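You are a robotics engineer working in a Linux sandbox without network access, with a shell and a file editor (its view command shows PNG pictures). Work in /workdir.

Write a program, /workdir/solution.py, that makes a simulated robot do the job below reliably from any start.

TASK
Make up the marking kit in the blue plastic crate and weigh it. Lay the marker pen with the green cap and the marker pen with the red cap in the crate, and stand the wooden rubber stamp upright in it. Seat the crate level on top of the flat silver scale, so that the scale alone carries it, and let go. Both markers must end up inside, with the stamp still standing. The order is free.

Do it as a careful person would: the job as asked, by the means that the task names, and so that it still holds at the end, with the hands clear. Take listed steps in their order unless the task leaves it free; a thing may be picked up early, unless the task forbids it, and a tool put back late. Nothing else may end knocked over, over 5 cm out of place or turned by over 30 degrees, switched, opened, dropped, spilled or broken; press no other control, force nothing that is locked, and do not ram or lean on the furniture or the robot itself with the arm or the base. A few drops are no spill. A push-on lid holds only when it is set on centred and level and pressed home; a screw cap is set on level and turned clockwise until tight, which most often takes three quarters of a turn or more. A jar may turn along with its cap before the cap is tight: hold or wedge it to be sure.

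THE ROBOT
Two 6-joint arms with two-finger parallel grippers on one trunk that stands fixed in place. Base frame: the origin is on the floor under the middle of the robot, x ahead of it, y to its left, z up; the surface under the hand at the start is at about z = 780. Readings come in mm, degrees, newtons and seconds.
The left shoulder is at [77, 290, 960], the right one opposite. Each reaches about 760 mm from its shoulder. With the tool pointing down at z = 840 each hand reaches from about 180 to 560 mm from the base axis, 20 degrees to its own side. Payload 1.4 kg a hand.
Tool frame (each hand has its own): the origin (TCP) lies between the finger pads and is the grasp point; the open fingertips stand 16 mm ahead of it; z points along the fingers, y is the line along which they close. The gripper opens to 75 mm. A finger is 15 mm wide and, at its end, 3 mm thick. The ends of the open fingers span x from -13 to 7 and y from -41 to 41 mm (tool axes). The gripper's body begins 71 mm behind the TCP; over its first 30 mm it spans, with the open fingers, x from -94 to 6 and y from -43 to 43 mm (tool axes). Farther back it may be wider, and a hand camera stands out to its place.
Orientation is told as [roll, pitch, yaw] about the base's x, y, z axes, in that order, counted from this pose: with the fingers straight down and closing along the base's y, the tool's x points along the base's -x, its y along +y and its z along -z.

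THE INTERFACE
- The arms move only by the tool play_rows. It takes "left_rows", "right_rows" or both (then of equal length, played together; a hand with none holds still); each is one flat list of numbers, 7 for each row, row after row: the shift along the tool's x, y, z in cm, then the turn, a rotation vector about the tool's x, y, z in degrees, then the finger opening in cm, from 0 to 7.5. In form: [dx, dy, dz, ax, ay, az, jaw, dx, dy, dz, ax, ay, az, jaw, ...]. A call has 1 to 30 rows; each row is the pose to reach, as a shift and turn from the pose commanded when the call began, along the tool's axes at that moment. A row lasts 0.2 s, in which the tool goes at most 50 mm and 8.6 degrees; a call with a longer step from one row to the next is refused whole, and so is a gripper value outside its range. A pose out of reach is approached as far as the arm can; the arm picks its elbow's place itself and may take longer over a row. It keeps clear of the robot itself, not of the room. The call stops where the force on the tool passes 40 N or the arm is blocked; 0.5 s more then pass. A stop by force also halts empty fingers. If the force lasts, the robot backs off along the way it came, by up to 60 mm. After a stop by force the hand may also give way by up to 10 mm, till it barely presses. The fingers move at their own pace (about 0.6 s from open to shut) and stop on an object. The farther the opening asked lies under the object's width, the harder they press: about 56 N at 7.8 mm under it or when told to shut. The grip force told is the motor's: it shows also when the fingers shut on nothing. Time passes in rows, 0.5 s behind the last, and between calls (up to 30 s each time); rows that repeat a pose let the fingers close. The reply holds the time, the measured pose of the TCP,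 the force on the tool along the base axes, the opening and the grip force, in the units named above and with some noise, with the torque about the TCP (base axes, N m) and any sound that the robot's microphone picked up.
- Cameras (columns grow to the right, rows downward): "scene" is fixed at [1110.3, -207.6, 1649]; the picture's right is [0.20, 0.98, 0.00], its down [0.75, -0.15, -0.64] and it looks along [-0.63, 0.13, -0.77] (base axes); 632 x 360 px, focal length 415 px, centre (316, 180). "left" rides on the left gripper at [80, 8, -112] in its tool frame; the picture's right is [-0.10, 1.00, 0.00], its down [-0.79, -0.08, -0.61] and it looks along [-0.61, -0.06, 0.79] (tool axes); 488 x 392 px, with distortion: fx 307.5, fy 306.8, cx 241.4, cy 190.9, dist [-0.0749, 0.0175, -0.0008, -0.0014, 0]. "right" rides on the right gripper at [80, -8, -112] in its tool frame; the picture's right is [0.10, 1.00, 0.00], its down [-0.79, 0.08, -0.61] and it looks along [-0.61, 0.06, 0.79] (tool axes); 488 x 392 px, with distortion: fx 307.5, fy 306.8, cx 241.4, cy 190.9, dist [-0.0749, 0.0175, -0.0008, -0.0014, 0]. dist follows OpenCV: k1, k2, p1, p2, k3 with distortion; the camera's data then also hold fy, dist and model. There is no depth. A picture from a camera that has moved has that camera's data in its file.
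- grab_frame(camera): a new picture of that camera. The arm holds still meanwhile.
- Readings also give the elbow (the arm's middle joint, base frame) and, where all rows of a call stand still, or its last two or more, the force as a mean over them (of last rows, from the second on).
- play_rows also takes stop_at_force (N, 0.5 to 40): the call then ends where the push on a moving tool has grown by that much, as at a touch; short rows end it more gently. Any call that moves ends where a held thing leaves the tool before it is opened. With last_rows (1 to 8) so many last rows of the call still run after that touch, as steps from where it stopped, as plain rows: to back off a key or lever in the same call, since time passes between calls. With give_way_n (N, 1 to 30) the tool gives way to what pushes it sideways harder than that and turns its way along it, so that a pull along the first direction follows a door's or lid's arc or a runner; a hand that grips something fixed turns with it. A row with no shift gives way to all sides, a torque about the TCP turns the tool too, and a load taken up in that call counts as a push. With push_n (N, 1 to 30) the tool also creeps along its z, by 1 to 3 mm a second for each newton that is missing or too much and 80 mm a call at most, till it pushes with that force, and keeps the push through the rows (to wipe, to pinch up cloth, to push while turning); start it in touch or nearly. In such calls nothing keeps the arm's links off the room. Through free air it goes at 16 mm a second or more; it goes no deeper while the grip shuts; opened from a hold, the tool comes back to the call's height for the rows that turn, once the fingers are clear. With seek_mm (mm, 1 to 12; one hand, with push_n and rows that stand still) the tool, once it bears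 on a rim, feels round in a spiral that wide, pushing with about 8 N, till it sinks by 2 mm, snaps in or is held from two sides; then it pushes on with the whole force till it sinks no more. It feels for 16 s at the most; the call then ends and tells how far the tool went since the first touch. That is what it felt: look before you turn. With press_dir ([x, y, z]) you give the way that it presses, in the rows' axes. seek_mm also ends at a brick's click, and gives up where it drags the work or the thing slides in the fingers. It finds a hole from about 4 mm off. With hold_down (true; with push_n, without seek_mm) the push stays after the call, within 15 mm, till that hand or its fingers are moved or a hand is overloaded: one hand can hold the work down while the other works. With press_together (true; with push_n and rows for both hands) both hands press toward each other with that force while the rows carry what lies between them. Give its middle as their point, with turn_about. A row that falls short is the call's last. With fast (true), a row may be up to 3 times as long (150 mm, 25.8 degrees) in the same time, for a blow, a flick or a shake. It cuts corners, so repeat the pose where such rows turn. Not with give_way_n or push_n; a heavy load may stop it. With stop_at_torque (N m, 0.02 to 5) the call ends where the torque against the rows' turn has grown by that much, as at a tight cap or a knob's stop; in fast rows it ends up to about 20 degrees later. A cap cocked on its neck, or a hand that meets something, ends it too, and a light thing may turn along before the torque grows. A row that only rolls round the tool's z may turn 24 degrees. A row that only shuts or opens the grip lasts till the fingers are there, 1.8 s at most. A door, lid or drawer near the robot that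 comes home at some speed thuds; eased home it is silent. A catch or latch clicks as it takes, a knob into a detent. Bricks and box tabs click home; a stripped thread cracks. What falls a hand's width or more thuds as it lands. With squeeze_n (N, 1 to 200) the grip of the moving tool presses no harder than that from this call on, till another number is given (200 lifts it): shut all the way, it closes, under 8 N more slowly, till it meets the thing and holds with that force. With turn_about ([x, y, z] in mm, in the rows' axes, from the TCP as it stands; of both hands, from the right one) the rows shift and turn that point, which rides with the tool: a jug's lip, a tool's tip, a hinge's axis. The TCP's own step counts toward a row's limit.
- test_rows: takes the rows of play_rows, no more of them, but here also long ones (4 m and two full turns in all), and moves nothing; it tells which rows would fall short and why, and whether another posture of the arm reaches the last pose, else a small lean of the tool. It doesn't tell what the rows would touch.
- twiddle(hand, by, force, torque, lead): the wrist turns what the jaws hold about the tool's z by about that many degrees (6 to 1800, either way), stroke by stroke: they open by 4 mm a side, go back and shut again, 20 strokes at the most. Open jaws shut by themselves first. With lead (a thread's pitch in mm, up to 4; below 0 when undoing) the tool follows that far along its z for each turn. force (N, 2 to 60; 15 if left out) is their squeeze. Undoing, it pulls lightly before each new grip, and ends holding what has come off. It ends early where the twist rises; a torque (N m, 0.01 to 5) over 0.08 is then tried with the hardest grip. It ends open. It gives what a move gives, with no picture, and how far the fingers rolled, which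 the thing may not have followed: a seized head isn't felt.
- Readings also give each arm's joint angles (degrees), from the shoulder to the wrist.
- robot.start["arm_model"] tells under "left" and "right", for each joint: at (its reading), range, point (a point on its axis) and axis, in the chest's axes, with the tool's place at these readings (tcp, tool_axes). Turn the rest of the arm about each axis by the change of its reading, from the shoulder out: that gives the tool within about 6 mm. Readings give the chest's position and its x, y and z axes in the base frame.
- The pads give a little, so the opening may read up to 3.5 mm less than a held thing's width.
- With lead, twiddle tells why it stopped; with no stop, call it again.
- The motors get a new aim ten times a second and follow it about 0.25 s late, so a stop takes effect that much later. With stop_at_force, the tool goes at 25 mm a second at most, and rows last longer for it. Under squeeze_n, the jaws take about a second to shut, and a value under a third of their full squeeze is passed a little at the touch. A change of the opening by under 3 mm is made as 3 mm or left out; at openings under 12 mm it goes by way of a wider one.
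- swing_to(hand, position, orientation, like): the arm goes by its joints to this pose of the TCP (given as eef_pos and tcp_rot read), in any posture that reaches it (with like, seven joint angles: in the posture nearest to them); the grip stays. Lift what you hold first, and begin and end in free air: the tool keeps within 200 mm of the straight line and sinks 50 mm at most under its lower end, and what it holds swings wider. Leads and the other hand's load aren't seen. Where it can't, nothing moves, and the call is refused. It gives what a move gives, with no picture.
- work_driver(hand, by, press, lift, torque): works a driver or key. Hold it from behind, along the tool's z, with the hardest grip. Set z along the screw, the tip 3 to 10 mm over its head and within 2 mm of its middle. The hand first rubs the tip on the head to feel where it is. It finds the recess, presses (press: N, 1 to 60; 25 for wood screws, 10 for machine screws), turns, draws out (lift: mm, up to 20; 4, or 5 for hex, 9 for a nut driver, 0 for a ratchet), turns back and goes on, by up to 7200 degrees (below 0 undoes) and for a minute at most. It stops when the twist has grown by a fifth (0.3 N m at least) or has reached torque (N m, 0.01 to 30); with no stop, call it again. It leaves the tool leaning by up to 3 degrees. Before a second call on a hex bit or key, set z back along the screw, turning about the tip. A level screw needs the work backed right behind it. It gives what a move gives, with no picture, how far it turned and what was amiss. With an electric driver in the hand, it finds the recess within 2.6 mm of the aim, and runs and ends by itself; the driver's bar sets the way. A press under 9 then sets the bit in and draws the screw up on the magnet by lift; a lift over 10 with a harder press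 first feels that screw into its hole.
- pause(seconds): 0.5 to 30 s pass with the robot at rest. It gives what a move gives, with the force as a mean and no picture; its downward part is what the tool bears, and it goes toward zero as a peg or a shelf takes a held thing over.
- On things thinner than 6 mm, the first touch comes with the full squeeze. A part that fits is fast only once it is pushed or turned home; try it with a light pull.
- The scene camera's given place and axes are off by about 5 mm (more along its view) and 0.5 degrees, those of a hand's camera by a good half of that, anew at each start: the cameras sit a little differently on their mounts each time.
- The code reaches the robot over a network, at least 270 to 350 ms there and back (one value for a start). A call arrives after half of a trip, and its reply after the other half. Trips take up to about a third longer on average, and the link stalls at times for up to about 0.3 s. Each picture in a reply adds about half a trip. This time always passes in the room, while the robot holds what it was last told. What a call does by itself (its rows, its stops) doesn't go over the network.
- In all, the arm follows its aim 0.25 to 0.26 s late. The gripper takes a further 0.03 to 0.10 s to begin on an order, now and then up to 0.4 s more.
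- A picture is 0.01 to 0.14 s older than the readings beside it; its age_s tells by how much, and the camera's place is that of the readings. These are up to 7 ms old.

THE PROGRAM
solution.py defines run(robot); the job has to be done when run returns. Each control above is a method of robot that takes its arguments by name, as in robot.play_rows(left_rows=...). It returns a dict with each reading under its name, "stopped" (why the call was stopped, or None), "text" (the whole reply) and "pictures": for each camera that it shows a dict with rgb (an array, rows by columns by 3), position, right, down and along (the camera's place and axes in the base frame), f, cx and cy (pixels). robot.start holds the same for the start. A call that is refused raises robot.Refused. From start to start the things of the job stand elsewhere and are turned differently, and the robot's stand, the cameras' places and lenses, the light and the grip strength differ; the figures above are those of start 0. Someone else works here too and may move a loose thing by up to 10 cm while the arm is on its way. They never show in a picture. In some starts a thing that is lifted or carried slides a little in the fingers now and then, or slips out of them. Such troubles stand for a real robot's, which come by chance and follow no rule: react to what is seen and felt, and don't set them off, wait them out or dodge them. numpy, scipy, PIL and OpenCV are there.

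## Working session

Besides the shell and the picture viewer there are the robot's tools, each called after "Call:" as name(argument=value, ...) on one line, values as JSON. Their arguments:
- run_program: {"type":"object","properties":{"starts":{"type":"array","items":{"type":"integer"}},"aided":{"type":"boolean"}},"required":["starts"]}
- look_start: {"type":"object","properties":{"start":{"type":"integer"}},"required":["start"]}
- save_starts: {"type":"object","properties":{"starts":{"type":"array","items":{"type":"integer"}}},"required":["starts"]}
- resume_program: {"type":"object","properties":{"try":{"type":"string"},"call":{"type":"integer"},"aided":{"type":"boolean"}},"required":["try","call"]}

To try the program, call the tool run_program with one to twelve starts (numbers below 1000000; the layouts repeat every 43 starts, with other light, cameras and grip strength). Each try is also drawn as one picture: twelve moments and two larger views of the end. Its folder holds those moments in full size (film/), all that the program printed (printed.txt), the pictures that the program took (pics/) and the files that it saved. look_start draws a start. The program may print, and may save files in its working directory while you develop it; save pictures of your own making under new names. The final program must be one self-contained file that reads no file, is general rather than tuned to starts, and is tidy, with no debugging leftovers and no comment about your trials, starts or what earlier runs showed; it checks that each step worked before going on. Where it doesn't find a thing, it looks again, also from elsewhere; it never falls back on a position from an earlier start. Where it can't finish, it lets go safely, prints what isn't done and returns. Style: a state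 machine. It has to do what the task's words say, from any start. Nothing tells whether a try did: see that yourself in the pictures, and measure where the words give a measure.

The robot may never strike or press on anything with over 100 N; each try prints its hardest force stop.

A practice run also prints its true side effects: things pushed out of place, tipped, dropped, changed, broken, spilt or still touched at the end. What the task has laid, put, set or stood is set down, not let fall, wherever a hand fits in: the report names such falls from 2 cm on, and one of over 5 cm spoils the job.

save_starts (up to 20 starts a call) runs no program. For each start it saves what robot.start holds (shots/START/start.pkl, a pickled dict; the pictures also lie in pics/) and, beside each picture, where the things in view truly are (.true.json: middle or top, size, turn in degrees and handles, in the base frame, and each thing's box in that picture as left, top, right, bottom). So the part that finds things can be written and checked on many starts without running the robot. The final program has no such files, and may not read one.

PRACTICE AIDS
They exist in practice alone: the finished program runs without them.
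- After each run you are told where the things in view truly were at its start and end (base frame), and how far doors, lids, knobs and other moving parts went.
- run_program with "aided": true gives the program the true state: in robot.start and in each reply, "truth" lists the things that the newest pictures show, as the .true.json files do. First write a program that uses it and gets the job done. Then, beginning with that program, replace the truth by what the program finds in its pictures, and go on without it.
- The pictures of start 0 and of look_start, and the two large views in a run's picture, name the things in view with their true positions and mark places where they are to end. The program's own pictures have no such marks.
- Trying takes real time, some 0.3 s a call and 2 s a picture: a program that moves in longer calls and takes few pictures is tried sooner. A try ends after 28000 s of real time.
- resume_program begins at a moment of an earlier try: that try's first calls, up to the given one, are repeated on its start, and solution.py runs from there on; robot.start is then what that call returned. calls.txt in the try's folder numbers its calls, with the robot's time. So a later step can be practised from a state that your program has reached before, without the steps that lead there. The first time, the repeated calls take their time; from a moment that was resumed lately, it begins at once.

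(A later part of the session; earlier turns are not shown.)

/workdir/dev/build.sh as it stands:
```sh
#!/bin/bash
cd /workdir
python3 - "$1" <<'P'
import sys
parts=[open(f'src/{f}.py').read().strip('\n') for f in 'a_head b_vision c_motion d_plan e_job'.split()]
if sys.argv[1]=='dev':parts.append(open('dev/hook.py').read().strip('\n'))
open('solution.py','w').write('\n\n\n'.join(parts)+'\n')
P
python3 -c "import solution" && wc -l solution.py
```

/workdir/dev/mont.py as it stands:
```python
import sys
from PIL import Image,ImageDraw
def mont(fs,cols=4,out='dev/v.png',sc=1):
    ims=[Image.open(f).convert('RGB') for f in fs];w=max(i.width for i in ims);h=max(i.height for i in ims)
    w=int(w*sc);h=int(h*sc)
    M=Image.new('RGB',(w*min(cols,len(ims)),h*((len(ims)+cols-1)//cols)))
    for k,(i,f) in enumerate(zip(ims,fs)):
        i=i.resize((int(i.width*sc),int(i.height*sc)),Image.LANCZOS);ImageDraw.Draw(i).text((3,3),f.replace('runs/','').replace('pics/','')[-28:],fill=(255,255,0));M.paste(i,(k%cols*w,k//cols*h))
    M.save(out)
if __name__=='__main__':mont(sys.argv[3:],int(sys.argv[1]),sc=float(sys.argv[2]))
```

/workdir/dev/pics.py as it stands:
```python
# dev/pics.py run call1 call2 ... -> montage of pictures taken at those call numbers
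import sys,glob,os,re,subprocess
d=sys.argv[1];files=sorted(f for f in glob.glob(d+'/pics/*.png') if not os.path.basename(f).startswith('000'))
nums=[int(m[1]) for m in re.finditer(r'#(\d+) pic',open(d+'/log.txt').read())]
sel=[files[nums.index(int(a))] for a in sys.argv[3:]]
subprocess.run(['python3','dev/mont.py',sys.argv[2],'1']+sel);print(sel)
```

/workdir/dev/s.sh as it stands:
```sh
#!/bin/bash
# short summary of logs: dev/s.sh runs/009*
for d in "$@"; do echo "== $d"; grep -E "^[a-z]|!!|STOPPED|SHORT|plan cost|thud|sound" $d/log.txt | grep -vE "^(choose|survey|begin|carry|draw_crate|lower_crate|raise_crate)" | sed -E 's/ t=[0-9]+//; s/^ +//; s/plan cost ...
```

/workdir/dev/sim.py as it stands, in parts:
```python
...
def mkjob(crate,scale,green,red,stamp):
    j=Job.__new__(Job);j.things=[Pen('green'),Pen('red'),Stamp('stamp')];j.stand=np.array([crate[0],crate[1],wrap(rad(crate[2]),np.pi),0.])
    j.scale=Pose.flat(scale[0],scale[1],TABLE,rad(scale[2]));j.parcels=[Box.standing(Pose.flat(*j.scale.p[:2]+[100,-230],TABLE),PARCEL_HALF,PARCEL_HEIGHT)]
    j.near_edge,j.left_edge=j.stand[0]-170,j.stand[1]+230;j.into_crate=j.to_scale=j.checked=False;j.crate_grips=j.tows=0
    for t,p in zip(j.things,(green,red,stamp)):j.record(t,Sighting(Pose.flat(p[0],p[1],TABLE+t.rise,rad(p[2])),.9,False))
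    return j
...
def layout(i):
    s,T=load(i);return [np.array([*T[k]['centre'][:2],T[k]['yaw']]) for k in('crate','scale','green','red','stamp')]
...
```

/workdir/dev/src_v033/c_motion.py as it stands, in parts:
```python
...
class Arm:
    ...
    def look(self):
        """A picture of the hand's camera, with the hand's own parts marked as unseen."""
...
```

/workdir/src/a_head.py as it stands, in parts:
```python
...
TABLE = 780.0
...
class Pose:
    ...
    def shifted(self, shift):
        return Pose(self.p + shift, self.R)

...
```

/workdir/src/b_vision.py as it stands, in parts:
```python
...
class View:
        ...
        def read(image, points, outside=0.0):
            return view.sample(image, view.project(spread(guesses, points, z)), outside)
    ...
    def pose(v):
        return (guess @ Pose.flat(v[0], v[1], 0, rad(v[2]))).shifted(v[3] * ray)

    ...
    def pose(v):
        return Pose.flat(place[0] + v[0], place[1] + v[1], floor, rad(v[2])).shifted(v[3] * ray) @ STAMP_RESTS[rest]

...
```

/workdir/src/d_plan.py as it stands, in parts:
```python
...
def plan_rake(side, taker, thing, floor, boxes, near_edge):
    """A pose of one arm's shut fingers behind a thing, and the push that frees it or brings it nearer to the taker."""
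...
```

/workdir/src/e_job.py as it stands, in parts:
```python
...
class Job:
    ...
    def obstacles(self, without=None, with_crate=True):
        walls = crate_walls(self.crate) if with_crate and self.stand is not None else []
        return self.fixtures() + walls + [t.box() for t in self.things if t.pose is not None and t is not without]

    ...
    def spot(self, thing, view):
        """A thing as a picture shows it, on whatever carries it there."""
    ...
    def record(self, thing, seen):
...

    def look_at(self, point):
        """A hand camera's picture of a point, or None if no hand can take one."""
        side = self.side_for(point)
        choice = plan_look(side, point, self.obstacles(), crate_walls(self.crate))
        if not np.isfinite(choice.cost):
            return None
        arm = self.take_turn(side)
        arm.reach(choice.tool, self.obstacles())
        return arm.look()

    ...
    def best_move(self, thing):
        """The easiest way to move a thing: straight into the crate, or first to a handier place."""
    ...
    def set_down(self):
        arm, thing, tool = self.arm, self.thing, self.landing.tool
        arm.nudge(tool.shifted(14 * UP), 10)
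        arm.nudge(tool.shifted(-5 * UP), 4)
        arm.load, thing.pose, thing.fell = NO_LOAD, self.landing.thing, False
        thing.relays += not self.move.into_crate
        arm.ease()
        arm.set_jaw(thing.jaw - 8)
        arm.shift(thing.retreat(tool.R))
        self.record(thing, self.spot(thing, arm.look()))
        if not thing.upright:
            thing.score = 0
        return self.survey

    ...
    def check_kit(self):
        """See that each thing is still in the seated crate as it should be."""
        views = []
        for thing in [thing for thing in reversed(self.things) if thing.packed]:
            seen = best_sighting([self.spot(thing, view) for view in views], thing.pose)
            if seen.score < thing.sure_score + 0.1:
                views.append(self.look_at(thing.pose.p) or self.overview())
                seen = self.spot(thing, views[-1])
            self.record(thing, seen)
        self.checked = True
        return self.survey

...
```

```bash
cd /workdir; dev/s.sh runs/034_start332 runs/034_start286 runs/034_start265; grep -E "^pick|^rake|^search|spot red" runs/034_start332/log.txt | cut -c1-120 | head -24
```

```text
== runs/034_start332
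grip_crate #6 ;pick #26 green;c 1.0 tilt 23  [411 -280 796] r sq40 roll 0;set_down #41 ;c 0.6 tilt 24 at [0 -40 21];pick #51 stamp;c 5.5 tilt 5  [510 229 798] l sq40 roll -5;set_down #65 ;c 5.0 tilt 11 at [-100 -20 12];pick #74 red;c 17.9 tilt 51 RELAY [743 272 792] l sq40 roll 28;rake #77 red;!! Setback('the red marker is out of reach');recover #77 ;rake #82 red;!! Setback('the red marker is out of reach');recover #82 ;rake #84 red;!! Setback('the red marker is out of reach');recover #84 ;grip_crate #86 ;check_kit #120 ;finish #125 ;

== runs/034_start286
grip_crate #6 ;pick #24 green;c 1.8 tilt 17  [386 -242 796] r sq40 roll -7;set_down #39 ;c 1.2 tilt 17 at [-22 -40 21];rake #49 red;pick #60 red;c 3.6 tilt 26  [634 344 795] l sq40 roll -21;!! Setback('the fingers did not get the red marker (0 mm)');recover #73 ;pick #78 red;c 5.1 tilt 31  [631 351 785] l sq40 roll -7;set_down #92 ;c 1.1 tilt 31 at [-120 -40 21];pick #101 stamp;c 1.8 tilt 23  [472 352 797] l sq40 roll 0;set_down #115 ;c 1.4 tilt 23 at [20 40 12];grip_crate #124 ;check_kit #160 ;rake #165 stamp;!! Setback('the stamp is out of reach');recover #165 ;search #167 stamp;check_kit #169 ;finish #177 ;

== runs/034_start265
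grip_crate #6 ;pick #24 green;c 0.6 tilt 15  [415 -336 795] r sq40 roll 0;pick #29 green;c 0.5 tilt 8  [412 -417 804] r sq40 roll 0;set_down #43 ;c 0.5 tilt 8 at [-0 -40 21];pick #52 stamp;c 5.5 tilt 33  [433 164 796] l sq40 roll -14;pick #55 stamp;c 6.0 tilt 39  [438 159 795] l sq40 roll -10;set_down #72 ;c 3.7 tilt 38 at [60 60 12];rake #81 red;rake #91 red;pick #101 red;c 2.7 tilt 16  [602 191 796] l sq40 roll -14;set_down #117 ;c 1.4 tilt 12 at [-40 20 21];grip_crate #127 ;check_kit #163 ;finish #168 ;

   spot red 0.91 [784 250 789] yaw 142 up 1.0 err [-8 1] -1 | true [792 249 789] tilt 0
   spot red 0.91 [785 251 789] yaw 144 up 1.0 err [-7 2] 1 | true [792 249 789] tilt 0
pick #26 t=51 green
   spot red 0.91 [784 251 789] yaw 142 up 1.0 err [-8 2] -1 | true [792 249 789] tilt 0
pick #51 t=113 stamp
   spot red 0.91 [785 251 789] yaw 142 up 1.0 err [-7 2] -1 | true [792 249 789] tilt 0
pick #74 t=174 red
   spot red 0.71 [841 273 782] yaw 142 up 1.0 err [3 1] 1 | true [838 272 788] tilt 54
rake #77 t=195 red
   spot red 0.93 [830 275 789] yaw 140 up 1.0 err [-8 3] -1 | true [838 272 788] tilt 54
rake #82 t=207 red
   spot red 0.93 [832 276 789] yaw 143 up 1.0 err [-6 4] 2 | true [838 272 788] tilt 54
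rake #84 t=212 red
   spot red 0.93 [830 273 789] yaw 138 up 1.0 err [-8 1] -3 | true [838 272 788] tilt 54
   spot red 0.93 [832 277 789] yaw 143 up 1.0 err [-6 5] 2 | true [838 272 788] tilt 54
   spot red 0.93 [830 275 789] yaw 140 up 1.0 err [-8 3] -1 | true [838 272 788] tilt 54
```

```bash
cd /workdir; awk '/^check_kit #160/,/^finish/' runs/034_start286/log.txt | grep -E "^[a-z]|pic|spot" | cut -c1-140;  awk '/^pick #60/,/^recover/' runs/034_start286/log.txt | grep -vE "pic |nudge miss" | cut -c1-120
```

```text
check_kit #160 t=355 
   #162 pic right
   spot stamp 0.90 [645 -106 826] yaw -179 up 0.0 IN err [6 44] 2 | true [638 -111 849] tilt 0
   spot red 1.00 [486 -265 812] yaw 94 up 1.0 IN err [4 13] 0 | true [482 -278 819] tilt 0
   spot green 0.95 [659 -118 819] yaw -2 up 1.0 IN err [9 16] -1 | true [650 -134 818] tilt 145
survey #162 t=363 
   #165 pic scene
choose #165 t=371 
choose_thing #165 t=371 
rake #165 t=371 stamp
recover #165 t=371 
survey #166 t=376 
   #167 pic scene
choose #167 t=376 
search #167 t=376 stamp
   #169 pic right
   spot stamp 0.97 [652 -106 810] yaw -1 up 1.0 IN err [14 5] 0 | true [638 -111 849] tilt 0
choose #169 t=383 
check_kit #169 t=383 
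   #171 pic right
   spot stamp 0.97 [651 -107 810] yaw -1 up 1.0 IN err [13 4] 0 | true [638 -111 849] tilt 0
   spot red 0.00 | true [482 -278 819] tilt 0
   #174 pic right
   spot red 1.00 [488 -262 819] yaw 91 up 1.0 IN err [6 16] -3 | true [482 -278 819] tilt 0
   spot green 0.87 [656 -131 825] yaw -0 up 1.0 IN err [6 3] 1 | true [650 -134 818] tilt 145
   spot green 0.85 [668 -111 819] yaw -1 up 1.0 IN err [18 23] -0 | true [650 -134 818] tilt 145
survey #174 t=396 
   #177 pic scene
choose #177 t=404 
finish #177 t=404 
pick #60 t=154 red
   plan cost 3.6 tilt 26 into=True tool [634 344 795] l sq40 roll -21
   #61 l n=2 at [215 430 1065] off [1 1 1] [0 -0 0] F [1 2 0] w 43.7
   #62 l n=19 at [600 342 862] off [-3 0 4] [0 -0 -0] F [-7 -1 1] w 43.7
   spot red 0.92 [621 339 781] yaw -127 up 1.0 err [-12 -11] -4 | true [633 350 788] tilt 54
   #64 l n=3 at [608 339 834] off [1 2 8] [0 -1 1] F [-0 1 3] w 43.7
   spot red 1.00 [623 338 780] yaw -127 up 1.0 err [-10 -12] -4 | true [633 350 788] tilt 54
   #66 l n=2 at [607 336 811] off [-3 1 2] [0 0 1] F [-7 0 -0] w 43.7
   #67 l n=3 at [622 337 804] off [-1 2 3] [-0 0 0] F [-11 -2 0] w 43.7
   #68 l n=2 at [624 337 802] off [1 1 7] [-0 -0 0] F [-2 0 0] w 43.7
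   #69 l n=1 at [623 338 802] off [-0 1 -0] [0 -0 0] F [-1 1 -0] w 43.7
   #70 l n=2 at [623 337 802] off [-0 0 -0] [0 -0 -0] F [1 0 -1] w 30.7
   #71 l n=2 at [626 338 801] off [2 1 8] [0 -1 0] F [1 1 0] w 30.7
   #72 l n=2 at [626 338 801] off [-0 0 0] [0 0 0] F [1 0 -0] w 30.7
   #73 l n=4 at [626 338 801] off [-0 0 0] [-0 -0 0] F [-0 -0 -0] w 0.0
   !! Setback('the fingers did not get the red marker (0 mm)')
recover #73 t=180 
```

```bash
cd /workdir; python3 dev/pics.py runs/034_start286 2 162 169
```

```text
['runs/034_start286/pics/188_right.png', 'runs/034_start286/pics/195_right.png']
```

View /workdir/dev/v.png

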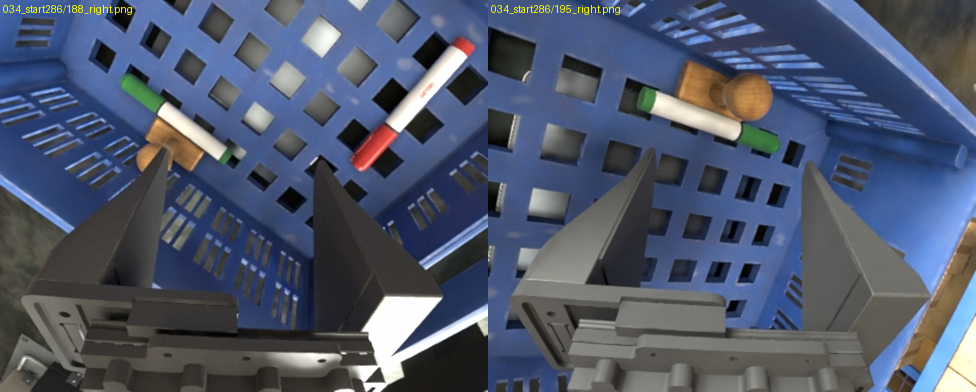

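```bash
cd /workdir; python3 - <<'P'
def rep(p,old,new):
    s=open(p).read();assert s.count(old)==1,(p,old,s.count(old));open(p,'w').write(s.replace(old,new))
p='src/e_job.py'
rep(p,"""        self.record(thing, self.spot(thing, arm.look()))
        if not thing.upright:
            thing.score = 0
""","""        self.confirm(thing, self.spot(thing, arm.look()))
""")
rep(p,"""                seen = self.spot(thing, views[-1])
            self.record(thing, seen)
""","""                seen = self.spot(thing, views[-1])
            self.confirm(thing, seen)
""")
rep(p,"""    def look_at(self, point):
""",'''    def confirm(self, thing, seen):
        """Record a thing that has been set down; that it has fallen over needs a second look."""
        self.record(thing, seen)
        if not thing.upright:
            thing.score = 0

    def look_at(self, point):
''')
P
dev/build.sh dev; cp -r src dev/src_v035
```

```text
1839 solution.py
```

Call:
run_program(starts=[301,303,305,307,309,312,314,316,319,321,323,326], aided=true)

```text
start 301: the program ran to its end; ended at 311 s after 154 calls; force stops 0; side effects: none; picture: runs/035_start301/film.png
truly, at the start (base frame, mm): marker pen middle [373.0, -314.0, 789.0], turned 159.0 degrees; route crate top [616.0, -50.0, 792.0], turned 0.0 degrees; marker pen middle [564.0, 260.0, 789.0], turned -67.0 degrees; rubber stamp middle [397.0, 147.0, 819.0], turned -112.0 degrees; plastic crate middle [616.0, -50.0, 865.0], turned 0.0 degrees; kitchen scale middle [610.0, -350.0, 789.0], turned -92.0 degrees; kitchen scale tare button middle [517.0, -414.0, 799.0], slid to -0.0 (shut 0.0, open 2.0)
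truly, at the end (base frame, mm): marker pen middle [579.0, -367.0, 820.0], turned -48.0 degrees; route crate top [602.0, -336.0, 810.0], turned 0.0 degrees; marker pen middle [460.0, -325.0, 818.0], turned -58.0 degrees; rubber stamp middle [625.0, -270.0, 849.0], turned 34.0 degrees; plastic crate middle [602.0, -336.0, 883.0], turned 0.0 degrees; kitchen scale middle [610.0, -350.0, 789.0], turned -92.0 degrees
truly, parts that move: kitchen scale tare button slides from 0 (shut) to 2 (open) mm: -0 at the start, -0 to -0 on the way, -0 at the end
Done: the packed crate is seated on the scale.
calls 154 pics 43 clock 311.1 setbacks 0

start 303: the program ran to its end; ended at 321 s after 145 calls; force stops 0; side effects: none; picture: runs/035_start303/film.png
truly, at the start (base frame, mm): marker pen middle [405.0, -177.0, 789.0], turned -104.0 degrees; route crate top [560.0, 190.0, 792.0], turned 0.0 degrees; marker pen middle [600.0, 420.0, 789.0], turned 0.0 degrees; rubber stamp middle [486.0, 388.0, 819.0], turned 3.0 degrees; plastic crate middle [560.0, 190.0, 865.0], turned 0.0 degrees; kitchen scale middle [591.0, -108.0, 789.0], turned -82.0 degrees; kitchen scale tare button middle [511.0, -188.0, 799.0], slid to -0.0 (shut 0.0, open 2.0)
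truly, at the end (base frame, mm): marker pen middle [569.0, 14.0, 820.0], turned -16.0 degrees; route crate top [581.0, -89.0, 810.0], turned 3.0 degrees; marker pen middle [427.0, -138.0, 818.0], turned -79.0 degrees; rubber stamp middle [630.0, 32.0, 849.0], turned 3.0 degrees; plastic crate middle [581.0, -89.0, 883.0], turned 3.0 degrees; kitchen scale middle [591.0, -108.0, 789.0], turned -82.0 degrees
truly, parts that move: kitchen scale tare button slides from 0 (shut) to 2 (open) mm: -0 at the start, -0 to 2 on the way, 2 at the end; left charging contact slides from 0 (shut) to 2 (open) mm: -0 at the start, -0 to -0 on the way, -0 at the end; printer lid turns from 0 (shut) to 105 (open) degrees: -0 at the start, -0 to -0 on the way, -0 at the end; print key slides from 0 (shut) to 3 (open) mm: -0 at the start, -0 to -0 on the way, -0 at the end
Done: the packed crate is seated on the scale.
calls 145 pics 39 clock 320.2 setbacks 0

start 305: the program ran to its end; ended at 348 s after 160 calls; force stops 0; side effects: none; picture: runs/035_start305/film.png
truly, at the start (base frame, mm): marker pen middle [351.0, -249.0, 789.0], turned -100.0 degrees; route crate top [608.0, 0.0, 792.0], turned 0.0 degrees; marker pen middle [635.0, 300.0, 789.0], turned -25.0 degrees; rubber stamp middle [417.0, 218.0, 819.0], turned -175.0 degrees; plastic crate middle [608.0, 0.0, 865.0], turned 0.0 degrees; kitchen scale middle [608.0, -270.0, 789.0], turned 90.0 degrees
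truly, at the end (base frame, mm): marker pen middle [591.0, -163.0, 818.0], turned -166.0 degrees; route crate top [604.0, -254.0, 810.0], turned -1.0 degrees; marker pen middle [598.0, -129.0, 818.0], turned -1.0 degrees; rubber stamp middle [498.0, -308.0, 849.0], turned -120.0 degrees; plastic crate middle [604.0, -254.0, 883.0], turned -1.0 degrees; kitchen scale middle [608.0, -270.0, 789.0], turned 90.0 degrees
truly, parts that move: kitchen scale tare button slides from 0 (shut) to 2 (open) mm: -0 at the start, -0 to -0 on the way, -0 at the end; print key slides from 0 (shut) to 3 (open) mm: -0 at the start, -0 to -0 on the way, -0 at the end; printer lid turns from 0 (shut) to 105 (open) degrees: -0 at the start, -0 to -0 on the way, -0 at the end
Done: the packed crate is seated on the scale.
calls 160 pics 44 clock 347.5 setbacks 0

start 307: the program ran to its end; ended at 261 s after 125 calls; force stops 0; side effects: none; picture: runs/035_start307/film.png
truly, at the start (base frame, mm): marker pen middle [375.0, -203.0, 789.0], turned 109.0 degrees; route crate top [566.0, 106.0, 792.0], turned 0.0 degrees; marker pen middle [600.0, 325.0, 789.0], turned 0.0 degrees; rubber stamp middle [513.0, 422.0, 819.0], turned 103.0 degrees; plastic crate middle [566.0, 106.0, 865.0], turned 0.0 degrees; kitchen scale middle [579.0, -199.0, 789.0], turned 75.0 degrees
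truly, at the end (base frame, mm): marker pen middle [592.0, -133.0, 818.0], turned -37.0 degrees; route crate top [584.0, -180.0, 810.0], turned -3.0 degrees; marker pen middle [485.0, -210.0, 819.0], turned -76.0 degrees; rubber stamp middle [657.0, -123.0, 849.0], turned -166.0 degrees; plastic crate middle [584.0, -180.0, 883.0], turned -3.0 degrees; kitchen scale middle [579.0, -199.0, 789.0], turned 75.0 degrees
truly, parts that move: kitchen scale tare button slides from 0 (shut) to 2 (open) mm: -0 at the start, -0 to -0 on the way, -0 at the end; printer lid turns from 0 (shut) to 105 (open) degrees: -0 at the start, -0 to -0 on the way, -0 at the end
Done: the packed crate is seated on the scale.
calls 125 pics 34 clock 260.3 setbacks 0

start 309: the program ran to its end; ended at 239 s after 114 calls; force stops 0; side effects: none; picture: runs/035_start309/film.png
truly, at the start (base frame, mm): marker pen middle [384.0, -144.0, 789.0], turned -115.0 degrees; route crate top [510.0, 103.0, 792.0], turned 0.0 degrees; marker pen middle [562.0, 291.0, 789.0], turned -179.0 degrees; rubber stamp middle [333.0, 426.0, 819.0], turned 171.0 degrees; plastic crate middle [510.0, 103.0, 865.0], turned 0.0 degrees; kitchen scale middle [562.0, -213.0, 789.0], turned 91.0 degrees; wrapped parcel middle [665.0, -427.0, 812.0], turned -89.0 degrees
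truly, at the end (base frame, mm): marker pen middle [569.0, -170.0, 818.0], turned -170.0 degrees; route crate top [560.0, -173.0, 810.0], turned 2.0 degrees; marker pen middle [468.0, -169.0, 819.0], turned -103.0 degrees; rubber stamp middle [550.0, -140.0, 849.0], turned 169.0 degrees; plastic crate middle [560.0, -173.0, 883.0], turned 2.0 degrees; kitchen scale middle [562.0, -213.0, 789.0], turned 91.0 degrees
truly, parts that move: kitchen scale tare button slides from 0 (shut) to 2 (open) mm: -0 at the start, -0 to -0 on the way, -0 at the end; print key slides from 0 (shut) to 3 (open) mm: -0 at the start, -0 to -0 on the way, -0 at the end; printer lid turns from 0 (shut) to 105 (open) degrees: -0 at the start, -0 to -0 on the way, -0 at the end
Done: the packed crate is seated on the scale.
calls 114 pics 31 clock 238.3 setbacks 0

start 312: the program ran to its end; ended at 237 s after 113 calls; force stops 0; side effects: none; picture: runs/035_start312/film.png
truly, at the start (base frame, mm): marker pen middle [340.0, -309.0, 789.0], turned -90.0 degrees; route crate top [510.0, -39.0, 792.0], turned 0.0 degrees; marker pen middle [574.0, 185.0, 789.0], turned 7.0 degrees; rubber stamp middle [510.0, 270.0, 819.0], turned -179.0 degrees; plastic crate middle [510.0, -39.0, 865.0], turned 0.0 degrees; kitchen scale middle [501.0, -342.0, 789.0], turned 13.0 degrees; kitchen scale tare button middle [588.0, -414.0, 799.0], slid to -0.0 (shut 0.0, open 2.0)
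truly, at the end (base frame, mm): marker pen middle [495.0, -348.0, 818.0], turned 137.0 degrees; route crate top [499.0, -313.0, 810.0], turned 1.0 degrees; marker pen middle [385.0, -309.0, 819.0], turned -72.0 degrees; rubber stamp middle [548.0, -277.0, 849.0], turned -177.0 degrees; plastic crate middle [499.0, -312.0, 883.0], turned 1.0 degrees; kitchen scale middle [501.0, -342.0, 789.0], turned 13.0 degrees
truly, parts that move: kitchen scale tare button slides from 0 (shut) to 2 (open) mm: -0 at the start, -0 to 0.9 on the way, 0.9 at the end; printer lid turns from 0 (shut) to 105 (open) degrees: -0 at the start, -0 to -0 on the way, -0 at the end
Done: the packed crate is seated on the scale.
calls 113 pics 30 clock 236.4 setbacks 0

start 314: the program ran to its end; ended at 250 s after 120 calls; force stops 0; side effects: none; picture: runs/035_start314/film.png
truly, at the start (base frame, mm): marker pen middle [397.0, -267.0, 789.0], turned -90.0 degrees; route crate top [560.0, 60.0, 792.0], turned 0.0 degrees; marker pen middle [650.0, 301.0, 789.0], turned -99.0 degrees; rubber stamp middle [489.0, 324.0, 819.0], turned -131.0 degrees; plastic crate middle [560.0, 60.0, 865.0], turned 0.0 degrees; kitchen scale middle [549.0, -229.0, 789.0], turned -93.0 degrees; kitchen scale tare button middle [455.0, -292.0, 799.0], slid to -0.0 (shut 0.0, open 2.0)
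truly, at the end (base frame, mm): marker pen middle [564.0, -118.0, 818.0], turned -1.0 degrees; route crate top [541.0, -213.0, 810.0], turned 1.0 degrees; marker pen middle [412.0, -225.0, 820.0], turned -69.0 degrees; rubber stamp middle [561.0, -95.0, 849.0], turned -179.0 degrees; plastic crate middle [541.0, -213.0, 883.0], turned 1.0 degrees; kitchen scale middle [549.0, -229.0, 789.0], turned -93.0 degrees
truly, parts that move: kitchen scale tare button slides from 0 (shut) to 2 (open) mm: -0 at the start, -0 to -0 on the way, -0 at the end; printer lid turns from 0 (shut) to 105 (open) degrees: -0 at the start, -0 to -0 on the way, -0 at the end
Done: the packed crate is seated on the scale.
calls 120 pics 31 clock 249.5 setbacks 0

start 316: the program ran to its end; ended at 289 s after 135 calls; force stops 0; side effects: none; picture: runs/035_start316/film.png
truly, at the start (base frame, mm): marker pen middle [347.0, -370.0, 789.0], turned -73.0 degrees; route crate top [510.0, -4.0, 792.0], turned 0.0 degrees; marker pen middle [686.0, 210.0, 789.0], turned 153.0 degrees; rubber stamp middle [435.0, 243.0, 819.0], turned -58.0 degrees; plastic crate middle [510.0, -4.0, 865.0], turned 0.0 degrees; kitchen scale middle [595.0, -285.0, 789.0], turned 85.0 degrees
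truly, at the end (base frame, mm): marker pen middle [583.0, -230.0, 818.0], turned 140.0 degrees; marker pen middle [481.0, -328.0, 818.0], turned 73.0 degrees; rubber stamp middle [653.0, -239.0, 849.0], turned -3.0 degrees; plastic crate middle [591.0, -277.0, 883.0], turned -1.0 degrees; kitchen scale middle [595.0, -285.0, 789.0], turned 85.0 degrees
truly, parts that move: kitchen scale tare button slides from 0 (shut) to 2 (open) mm: -0 at the start, -0 to -0 on the way, -0 at the end
Setback in pick: the left arm was stopped: stopped in row 6 (left hand): the held thing left the tool; the commanded pose is now the measured one
Done: the packed crate is seated on the scale.
calls 135 pics 36 clock 288.8 setbacks 1

start 319: the program ran to its end; ended at 240 s after 114 calls; force stops 0; side effects: none; picture: runs/035_start319/film.png
truly, at the start (base frame, mm): marker pen middle [279.0, -410.0, 789.0], turned 68.0 degrees; route crate top [497.0, -50.0, 792.0], turned 0.0 degrees; marker pen middle [594.0, 221.0, 789.0], turned 134.0 degrees; rubber stamp middle [300.0, 197.0, 819.0], turned -91.0 degrees; plastic crate middle [497.0, -50.0, 865.0], turned 0.0 degrees; kitchen scale middle [497.0, -320.0, 789.0], turned 90.0 degrees; kitchen scale tare button middle [587.0, -252.0, 799.0], slid to -0.0 (shut 0.0, open 2.0)
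truly, at the end (base frame, mm): marker pen middle [486.0, -313.0, 818.0], turned 140.0 degrees; route crate top [489.0, -307.0, 810.0], turned 0.0 degrees; marker pen middle [371.0, -333.0, 819.0], turned 92.0 degrees; rubber stamp middle [502.0, -273.0, 849.0], turned 2.0 degrees; plastic crate middle [489.0, -307.0, 883.0], turned 0.0 degrees; kitchen scale middle [497.0, -320.0, 789.0], turned 90.0 degrees
truly, parts that move: kitchen scale tare button slides from 0 (shut) to 2 (open) mm: -0 at the start, -0 to 2 on the way, 2 at the end; left charging contact slides from 0 (shut) to 2 (open) mm: -0 at the start, -0 to -0 on the way, -0 at the end
Done: the packed crate is seated on the scale.
calls 114 pics 31 clock 239.7 setbacks 0

start 321: the program ran to its end; ended at 346 s after 145 calls; force stops 0; side effects: none; picture: runs/035_start321/film.png
truly, at the start (base frame, mm): marker pen middle [409.0, -160.0, 789.0], turned 85.0 degrees; route crate top [583.0, 110.0, 792.0], turned 177.0 degrees; marker pen middle [600.0, 323.0, 789.0], turned 0.0 degrees; rubber stamp middle [431.0, 402.0, 819.0], turned -149.0 degrees; plastic crate middle [583.0, 110.0, 865.0], turned 177.0 degrees; kitchen scale middle [560.0, -177.0, 789.0], turned 90.0 degrees
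truly, at the end (base frame, mm): marker pen middle [561.0, -206.0, 818.0], turned -17.0 degrees; route crate top [566.0, -173.0, 810.0], turned 178.0 degrees; marker pen middle [468.0, -182.0, 819.0], turned -124.0 degrees; rubber stamp middle [574.0, -145.0, 849.0], turned 161.0 degrees; plastic crate middle [566.0, -173.0, 883.0], turned 178.0 degrees; kitchen scale middle [564.0, -178.0, 789.0], turned 89.0 degrees
truly, parts that move: print key slides from 0 (shut) to 3 (open) mm: -0 at the start, -0 to -0 on the way, -0 at the end; printer lid turns from 0 (shut) to 105 (open) degrees: -0 at the start, -0 to -0 on the way, -0 at the end; kitchen scale tare button slides from 0 (shut) to 2 (open) mm: -0 at the start, -0 to -0 on the way, -0 at the end
Setback in pick: the fingers did not get the green marker (0 mm)
Done: the packed crate is seated on the scale.
calls 145 pics 37 clock 345.3 setbacks 1

start 323: the program ran to its end; ended at 280 s after 125 calls; force stops 0; side effects: none; picture: runs/035_start323/film.png
truly, at the start (base frame, mm): marker pen middle [366.0, -344.0, 789.0], turned 103.0 degrees; route crate top [477.0, 33.0, 792.0], turned -1.0 degrees; marker pen middle [550.0, 263.0, 789.0], turned 0.0 degrees; rubber stamp middle [436.0, 243.0, 819.0], turned 176.0 degrees; plastic crate middle [477.0, 33.0, 865.0], turned -1.0 degrees; kitchen scale middle [563.0, -283.0, 789.0], turned -176.0 degrees; kitchen scale tare button middle [489.0, -198.0, 799.0], slid to -0.0 (shut 0.0, open 2.0)
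truly, at the end (base frame, mm): marker pen middle [587.0, -179.0, 820.0], turned -17.0 degrees; route crate top [553.0, -254.0, 810.0], turned 0.0 degrees; marker pen middle [526.0, -128.0, 820.0], turned 0.0 degrees; rubber stamp middle [611.0, -160.0, 849.0], turned 166.0 degrees; plastic crate middle [553.0, -254.0, 883.0], turned 0.0 degrees; kitchen scale middle [563.0, -283.0, 789.0], turned -176.0 degrees
truly, parts that move: kitchen scale tare button slides from 0 (shut) to 2 (open) mm: -0 at the start, -0 to 2 on the way, 2 at the end; printer lid turns from 0 (shut) to 105 (open) degrees: -0 at the start, -0 to -0 on the way, -0 at the end
Done: the packed crate is seated on the scale.
calls 125 pics 34 clock 279.0 setbacks 0

start 326: the program ran to its end; ended at 262 s after 125 calls; force stops 0; side effects: none; picture: runs/035_start326/film.png
truly, at the start (base frame, mm): marker pen middle [365.0, -317.0, 789.0], turned 87.0 degrees; route crate top [483.0, -17.0, 792.0], turned 178.0 degrees; marker pen middle [625.0, 184.0, 789.0], turned -10.0 degrees; rubber stamp middle [416.0, 272.0, 819.0], turned 2.0 degrees; plastic crate middle [483.0, -17.0, 865.0], turned 178.0 degrees; kitchen scale middle [528.0, -354.0, 789.0], turned -89.0 degrees; kitchen scale tare button middle [439.0, -424.0, 799.0], slid to -0.0 (shut 0.0, open 2.0)
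truly, at the end (base frame, mm): marker pen middle [531.0, -336.0, 819.0], turned -49.0 degrees; route crate top [533.0, -316.0, 810.0], turned 179.0 degrees; marker pen middle [465.0, -361.0, 819.0], turned -76.0 degrees; rubber stamp middle [624.0, -286.0, 849.0], turned -1.0 degrees; plastic crate middle [533.0, -316.0, 883.0], turned 179.0 degrees; kitchen scale middle [528.0, -354.0, 789.0], turned -89.0 degrees
truly, parts that move: kitchen scale tare button slides from 0 (shut) to 2 (open) mm: -0 at the start, -0 to -0 on the way, -0 at the end; print key slides from 0 (shut) to 3 (open) mm: -0 at the start, -0 to -0 on the way, -0 at the end; printer lid turns from 0 (shut) to 105 (open) degrees: -0 at the start, -0 to -0 on the way, -0 at the end
Done: the packed crate is seated on the scale.
calls 125 pics 35 clock 261.7 setbacks 0
```

```bash
cd /workdir; dev/s.sh runs/035_start321 runs/032_start235 runs/035_start316 | cut -c1-700; awk '/^pick/{c++} c>=1' runs/035_start321/log.txt | grep -vE "nudge miss" | cut -c1-120 | head -22
```

```text
== runs/035_start321
search #6 green;pick #8 red;c 2.5 tilt 17  [574 328 795] l sq40 roll -7;set_down #24 ;c 0.3 tilt 15 at [-80 -20 21];pick #34 stamp;c 1.4 tilt 23  [406 400 797] l sq40 roll 0;set_down #48 ;c 0.9 tilt 23 at [20 20 12];pick #57 green;c 35.7 tilt 29  [396 -201 793] l sq40 roll 28;!! Setback('the fingers did not get the green marker (0 mm)');recover #71 ;pick #77 green;c 13.7 tilt 46  [401 -163 806] r sq40 roll -28;set_down #94 ;c 5.9 tilt 41 at [-0 -40 21];grip_crate #104 ;check_kit #140 ;finish #145 ;

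== runs/032_start235
pick #6 green;c 7.5 tilt 16  [398 -183 796] r sq40 roll 14;search #9 green;pick #11 green;c 5.9 tilt 28  [387 -94 790] l sq40 roll 28;!! Setback('the fingers did not get the green marker (0 mm)');recover #27 ;pick #33 green;c 7.7 tilt 26  [430 -154 814] r sq40 roll 21;pick #36 green;c 5.9 tilt 22  [394 -90 795] l sq40 roll 21;set_down #56 ;c 0.8 tilt 19 at [-20 -40 21];pick #66 red;c 2.9 tilt 24  [592 320 795] l sq40 roll -7;set_down #80 ;c 0.6 tilt 24 at [-80 -40 21];pick #89 stamp;c 5.5 tilt 38  [425 398 795] l sq40 roll -5;set_down #103 ;c 4.2 tilt 38 at [61 60 12];grip_crate #112 ;check_kit #150 ;finish #155 ;

== runs/035_start316
pick #6 green;c 0.5 tilt 0  [332 -376 796] r sq40 roll 0;set_down #21 ;c 0.5 tilt 0 at [-20 -20 21];pick #31 red;c 6.3 tilt 38  [650 219 793] l sq40 roll 0;#42 STOPPED stopped in row 6 (left hand): the held thing left the tool; the commanded pose is now the measured one;#42 SHORT stopped in row 6 (left hand) the held thing left the tool; the commanded pose is now the measured one;!! Setback('the left arm was stopped: stopped in row 6 (left hand): the held thing left the tool; the commanded pose is now the measured one');recover #42 ;pick #47 red;c 3.2 tilt 38  [650 221 793] l sq40 roll 0;set_down #61 ;c 1.6 tilt 38 at [-100 -60 21];pick #71 stamp;c 2.4 tilt 30  [413 244 796] l sq40 roll -5;s

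pick #8 t=17 red
   plan cost 2.5 tilt 17 into=True tool [574 328 795] l sq40 roll -7
   #9 r n=15 at [217 -430 1064] off [3 -0 -0] [0 -0 0] F [1 -0 1] w 74.9
   #11 l n=2 at [213 429 1064] off [-1 -0 -0] [-0 0 0] F [1 1 2] w 43.9
   #12 l n=18 at [557 337 867] off [1 1 5] [-0 -1 -0] F [-10 -0 -1] w 43.9
   #13 pic left
   spot red 0.82 [601 323 799] yaw 1 up 1.0 err [1 -0] 1 | true [600 323 789] tilt 0
   #14 l n=4 at [589 335 835] off [2 2 5] [-0 -1 0] F [-14 -1 -1] w 43.9
   #15 pic left
   spot red 0.82 [602 322 797] yaw 1 up 1.0 err [2 -1] 1 | true [600 323 789] tilt 0
   #16 l n=2 at [593 331 821] off [1 2 7] [-0 -1 0] F [1 0 2] w 43.9
   #17 l n=4 at [595 329 802] off [-1 2 6] [-0 -0 0] F [-2 1 1] w 43.9
   #18 l n=2 at [596 329 802] off [-1 3 12] [-0 -0 0] F [8 1 4] w 43.9
   #19 l n=2 at [595 330 804] off [-1 1 2] [0 0 0] F [-6 -1 -1] w 43.9
   #20 l n=4 at [596 330 802] off [0 1 -0] [0 -0 0] F [7 1 1] w 15.8
   #21 l n=6 at [581 332 842] off [-3 -3 -13] [-0 1 0] F [-1 -1 -2] w 15.8
carry #21 t=54 
   #22 l n=21 at [604 167 1018] off [-1 2 4] [-0 -1 0] F [-10 4 -4] w 15.8
   #23 pic scene
   crate [568.6 112.1 -3.6 0.0] err [-14 2 0] -0.6 tilt 0
   held: model [-2 -0 7] true [-3 -4 14] tilt 22
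   #24 l n=9 at [492 102 851] off [3 2 4] [0 -1 -0] F [1 -0 1] w 15.8
```

```bash
cd /workdir; cat > dev/t17.py <<'P'
exec(open('dev/sim.py').read().split("if __name__")[0])
for dx,dy,cx in((0,0,0),(6,0,-10),(10,5,-14),(-6,0,0)):
    L=layout(20);L[2]=L[2]+[dx,dy,0];L[1]=L[1]+[cx,0,0];j=mkjob(*L);t=j.things[0]
    m=j.best_move(t);c,push=plan_rake('right','right',t,TABLE,j.obstacles(t),j.near_edge)
    print(dx,dy,cx,'%.1f'%m.cost,m.side,m.into_crate,'rake %.1f'%c.cost,push is not None and (push.round(),c.tool.p.round()),flush=True)
    if push is not None:
        t.pose=t.pose.shifted(push*.8);print('   then %.1f'%j.best_move(t).cost)
P
python3 dev/t17.py; awk '/^pick #57/,/^recover/' runs/035_start321/log.txt | grep -vE "nudge miss|pic " | cut -c1-120; grep fit_plate runs/035_start321/log.txt | head -1
```

```text
0 0 0 5.9 right True rake inf False
6 0 -10 8.2 right True rake inf False
10 5 -14 12.7 left True rake inf False
-6 0 0 5.3 right True rake inf False
pick #57 t=142 green
   plan cost 35.7 tilt 29 into=True tool [396 -201 793] l sq40 roll 28
   #58 l n=2 at [215 430 1065] off [1 1 0] [0 -0 -0] F [0 0 0] w 43.6
   #60 l n=38 at [376 -178 862] off [-1 -4 8] [-1 -0 -0] F [-6 9 1] w 43.6
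   spot green 0.81 [403 -159 802] yaw 86 up 1.0 err [-6 1] 1 | true [409 -160 789] tilt 0
   #62 l n=3 at [383 -192 834] off [-2 -2 6] [-1 -0 -0] F [-4 8 0] w 43.6
   spot green 0.82 [403 -158 802] yaw 85 up 1.0 err [-6 2] 0 | true [409 -160 789] tilt 0
   #64 l n=2 at [387 -198 822] off [-3 -2 5] [-0 0 -0] F [-3 6 1] w 43.6
   #65 l n=3 at [394 -204 813] off [-2 -1 8] [-0 0 -0] F [-5 6 2] w 43.6
   #66 l n=2 at [394 -205 813] off [-2 -2 14] [-0 0 -0] F [-3 3 3] w 43.6
   #67 l n=2 at [393 -205 814] off [-1 -0 1] [-0 -0 -0] F [-2 4 0] w 43.6
   #68 l n=2 at [394 -205 814] off [-0 -0 1] [-0 -0 0] F [1 -2 1] w 30.6
   #69 l n=2 at [394 -207 813] off [1 -2 8] [-1 -0 -0] F [-1 3 1] w 30.6
   #70 l n=1 at [394 -207 813] off [0 -0 1] [0 0 -0] F [2 -2 0] w 30.6
   #71 l n=4 at [396 -210 816] off [2 -2 4] [-1 -1 -0] F [1 -1 1] w 0.0
   !! Setback('the fingers did not get the green marker (0 mm)')
recover #71 t=184 
   fit_plate [539 -183 780] 0 0.45 true [560 -177 789]
```

```bash
cd /workdir; dev/build.sh; awk 'length>120{print FILENAME": "FNR}' solution.py; python3 -m pyflakes solution.py 2>&1 | head; python3 - <<'P'
import ast,re,collections
s=open('/workdir/solution.py').read();t=ast.parse(s)
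names=collections.Counter(re.findall(r'[A-Za-z_][A-Za-z_0-9]*',s))
defs=set()
for n in ast.walk(t):
    if isinstance(n,(ast.FunctionDef,ast.ClassDef)):defs.add(n.name)
    if isinstance(n,ast.Name) and isinstance(n.ctx,ast.Store):defs.add(n.id)
    if isinstance(n,ast.Attribute) and isinstance(n.ctx,ast.Store):defs.add(n.attr)
print([d for d in defs if names[d]<2])
print(re.findall(r'open\(|truth|pickle|#[^-\n]*\n',s))
P
grep -n "^# " solution.py; grep -nE -A1 "^$" solution.py | awk 'BEGIN{c=0} /^[0-9]+:$/{c++; if(c>2)print; next}{c=0}'; cp solution.py dev/solution_v035_clean.py
```

```text
1748 solution.py
python3.13: No module named pyflakes
['__matmul__']
[]
30:# ---------------------------------------------------------------- geometry
135:# ---------------------------------------------------------------- seeing
505:# ---------------------------------------------------------------- the arms
733:# ---------------------------------------------------------------- planning
1146:# ---------------------------------------------------------------- the job
```

Call:
run_program(starts=[37,38,39,40,41,42])

```text
start 37: the program ran to its end; ended at 284 s after 136 calls; force stops 0; side effects: none; picture: runs/036_start37/film.png
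truly, at the start (base frame, mm): marker pen middle [341.0, -336.0, 789.0], turned 122.0 degrees; route crate top [574.0, -50.0, 792.0], turned 0.0 degrees; marker pen middle [627.0, 177.0, 789.0], turned -170.0 degrees; rubber stamp middle [504.0, 247.0, 819.0], turned -29.0 degrees; plastic crate middle [574.0, -50.0, 865.0], turned 0.0 degrees; kitchen scale middle [610.0, -364.0, 789.0], turned 100.0 degrees
truly, at the end (base frame, mm): marker pen middle [631.0, -315.0, 818.0], turned -39.0 degrees; route crate top [607.0, -329.0, 810.0], turned -1.0 degrees; marker pen middle [494.0, -382.0, 819.0], turned 73.0 degrees; rubber stamp middle [673.0, -275.0, 849.0], turned -6.0 degrees; plastic crate middle [606.0, -329.0, 883.0], turned -1.0 degrees; kitchen scale middle [610.0, -364.0, 789.0], turned 100.0 degrees
truly, parts that move: kitchen scale tare button slides from 0 (shut) to 2 (open) mm: -0 at the start, -0 to -0 on the way, -0 at the end
Done: the packed crate is seated on the scale.

start 38: the program ran to its end; ended at 268 s after 136 calls; force stops 0; side effects: none; picture: runs/036_start38/film.png
truly, at the start (base frame, mm): marker pen middle [369.0, -361.0, 789.0], turned -45.0 degrees; route crate top [573.0, 0.0, 792.0], turned 0.0 degrees; marker pen middle [564.0, 303.0, 789.0], turned -102.0 degrees; rubber stamp middle [385.0, 207.0, 819.0], turned 155.0 degrees; plastic crate middle [573.0, 0.0, 865.0], turned 0.0 degrees; kitchen scale middle [594.0, -284.0, 789.0], turned -85.0 degrees; kitchen scale tare button middle [510.0, -360.0, 799.0], slid to -0.0 (shut 0.0, open 2.0)
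truly, at the end (base frame, mm): marker pen middle [574.0, -254.0, 818.0], turned 138.0 degrees; route crate top [594.0, -270.0, 810.0], turned -1.0 degrees; marker pen middle [485.0, -281.0, 819.0], turned 105.0 degrees; rubber stamp middle [643.0, -226.0, 849.0], turned 179.0 degrees; plastic crate middle [594.0, -270.0, 883.0], turned -1.0 degrees; kitchen scale middle [594.0, -284.0, 789.0], turned -85.0 degrees
truly, parts that move: kitchen scale tare button slides from 0 (shut) to 2 (open) mm: -0 at the start, -0 to -0 on the way, -0 at the end
Done: the packed crate is seated on the scale.

start 39: the program ran to its end; ended at 301 s after 148 calls; force stops 0; side effects: none; picture: runs/036_start39/film.png
truly, at the start (base frame, mm): marker pen middle [388.0, -378.0, 789.0], turned -138.0 degrees; route crate top [669.0, -50.0, 792.0], turned 0.0 degrees; marker pen middle [664.0, 145.0, 789.0], turned -8.0 degrees; rubber stamp middle [694.0, 205.0, 819.0], turned 169.0 degrees; plastic crate middle [669.0, -50.0, 865.0], turned 0.0 degrees; kitchen scale middle [683.0, -359.0, 789.0], turned -11.0 degrees
truly, at the end (base frame, mm): marker pen middle [682.0, -302.0, 818.0], turned -40.0 degrees; route crate top [662.0, -327.0, 810.0], turned 0.0 degrees; marker pen middle [520.0, -254.0, 818.0], turned -122.0 degrees; rubber stamp middle [695.0, -209.0, 849.0], turned 180.0 degrees; plastic crate middle [662.0, -327.0, 883.0], turned 0.0 degrees; kitchen scale middle [683.0, -359.0, 789.0], turned -11.0 degrees
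truly, parts that move: kitchen scale tare button slides from 0 (shut) to 2 (open) mm: -0 at the start, -0 to -0 on the way, -0 at the end
Done: the packed crate is seated on the scale.

start 40: the program ran to its end; ended at 241 s after 117 calls; force stops 0; side effects: none; picture: runs/036_start40/film.png
truly, at the start (base frame, mm): marker pen middle [379.0, -322.0, 789.0], turned -81.0 degrees; route crate top [560.0, 71.0, 792.0], turned 0.0 degrees; marker pen middle [600.0, 301.0, 789.0], turned 0.0 degrees; rubber stamp middle [406.0, 422.0, 819.0], turned -173.0 degrees; plastic crate middle [560.0, 71.0, 865.0], turned 0.0 degrees; kitchen scale middle [559.0, -251.0, 789.0], turned 84.0 degrees; kitchen scale tare button middle [655.0, -192.0, 799.0], slid to -0.0 (shut 0.0, open 2.0)
truly, at the end (base frame, mm): marker pen middle [583.0, -175.0, 818.0], turned -22.0 degrees; route crate top [566.0, -205.0, 810.0], turned -1.0 degrees; marker pen middle [438.0, -243.0, 819.0], turned -92.0 degrees; rubber stamp middle [579.0, -116.0, 849.0], turned 178.0 degrees; plastic crate middle [566.0, -205.0, 883.0], turned -1.0 degrees; kitchen scale middle [559.0, -251.0, 789.0], turned 84.0 degrees
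truly, parts that move: kitchen scale tare button slides from 0 (shut) to 2 (open) mm: -0 at the start, -0 to -0 on the way, -0 at the end; printer lid turns from 0 (shut) to 105 (open) degrees: -0 at the start, -0 to -0 on the way, -0 at the end
Done: the packed crate is seated on the scale.

start 41: the program ran to its end; ended at 270 s after 137 calls; force stops 0; side effects: none; picture: runs/036_start41/film.png
truly, at the start (base frame, mm): marker pen middle [393.0, -417.0, 789.0], turned -68.0 degrees; route crate top [582.0, -129.0, 792.0], turned -169.0 degrees; marker pen middle [626.0, 189.0, 789.0], turned 138.0 degrees; rubber stamp middle [380.0, 231.0, 819.0], turned -64.0 degrees; plastic crate middle [582.0, -129.0, 865.0], turned -169.0 degrees; kitchen scale middle [575.0, -441.0, 789.0], turned 92.0 degrees
truly, at the end (base frame, mm): marker pen middle [577.0, -423.0, 820.0], turned -59.0 degrees; route crate top [571.0, -409.0, 810.0], turned 179.0 degrees; marker pen middle [502.0, -423.0, 819.0], turned 120.0 degrees; rubber stamp middle [640.0, -344.0, 849.0], turned -2.0 degrees; plastic crate middle [571.0, -409.0, 883.0], turned 179.0 degrees; kitchen scale middle [575.0, -441.0, 789.0], turned 92.0 degrees
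truly, parts that move: kitchen scale tare button slides from 0 (shut) to 2 (open) mm: -0 at the start, -0 to -0 on the way, -0 at the end; print key slides from 0 (shut) to 3 (open) mm: -0 at the start, -0 to -0 on the way, -0 at the end; printer lid turns from 0 (shut) to 105 (open) degrees: -0 at the start, -0 to -0 on the way, -0 at the end
Done: the packed crate is seated on the scale.

start 42: the program ran to its end; ended at 392 s after 169 calls; force stops 0; side effects: none; picture: runs/036_start42/film.png
truly, at the start (base frame, mm): marker pen middle [300.0, -169.0, 789.0], turned 151.0 degrees; route crate top [588.0, 50.0, 792.0], turned 0.0 degrees; marker pen middle [746.0, 359.0, 789.0], turned 129.0 degrees; rubber stamp middle [473.0, 248.0, 819.0], turned -164.0 degrees; plastic crate middle [588.0, 50.0, 865.0], turned 0.0 degrees; kitchen scale middle [674.0, -263.0, 789.0], turned -74.0 degrees; kitchen scale tare button middle [605.0, -353.0, 799.0], slid to -0.0 (shut 0.0, open 2.0)
truly, at the end (base frame, mm): marker pen middle [668.0, -219.0, 818.0], turned -18.0 degrees; route crate top [666.0, -220.0, 810.0], turned -1.0 degrees; marker pen middle [537.0, -250.0, 819.0], turned 90.0 degrees; rubber stamp middle [669.0, -119.0, 849.0], turned 45.0 degrees; plastic crate middle [666.0, -220.0, 883.0], turned -1.0 degrees; kitchen scale middle [674.0, -263.0, 789.0], turned -75.0 degrees
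truly, parts that move: kitchen scale tare button slides from 0 (shut) to 2 (open) mm: -0 at the start, -0 to -0 on the way, -0 at the end; print key slides from 0 (shut) to 3 (open) mm: -0 at the start, -0 to -0 on the way, -0 at the end; printer lid turns from 0 (shut) to 105 (open) degrees: -0 at the start, -0 to -0 on the way, -0 at the end
Setback in pick: the fingers did not get the red marker (0 mm)
Done: the packed crate is seated on the scale.
```

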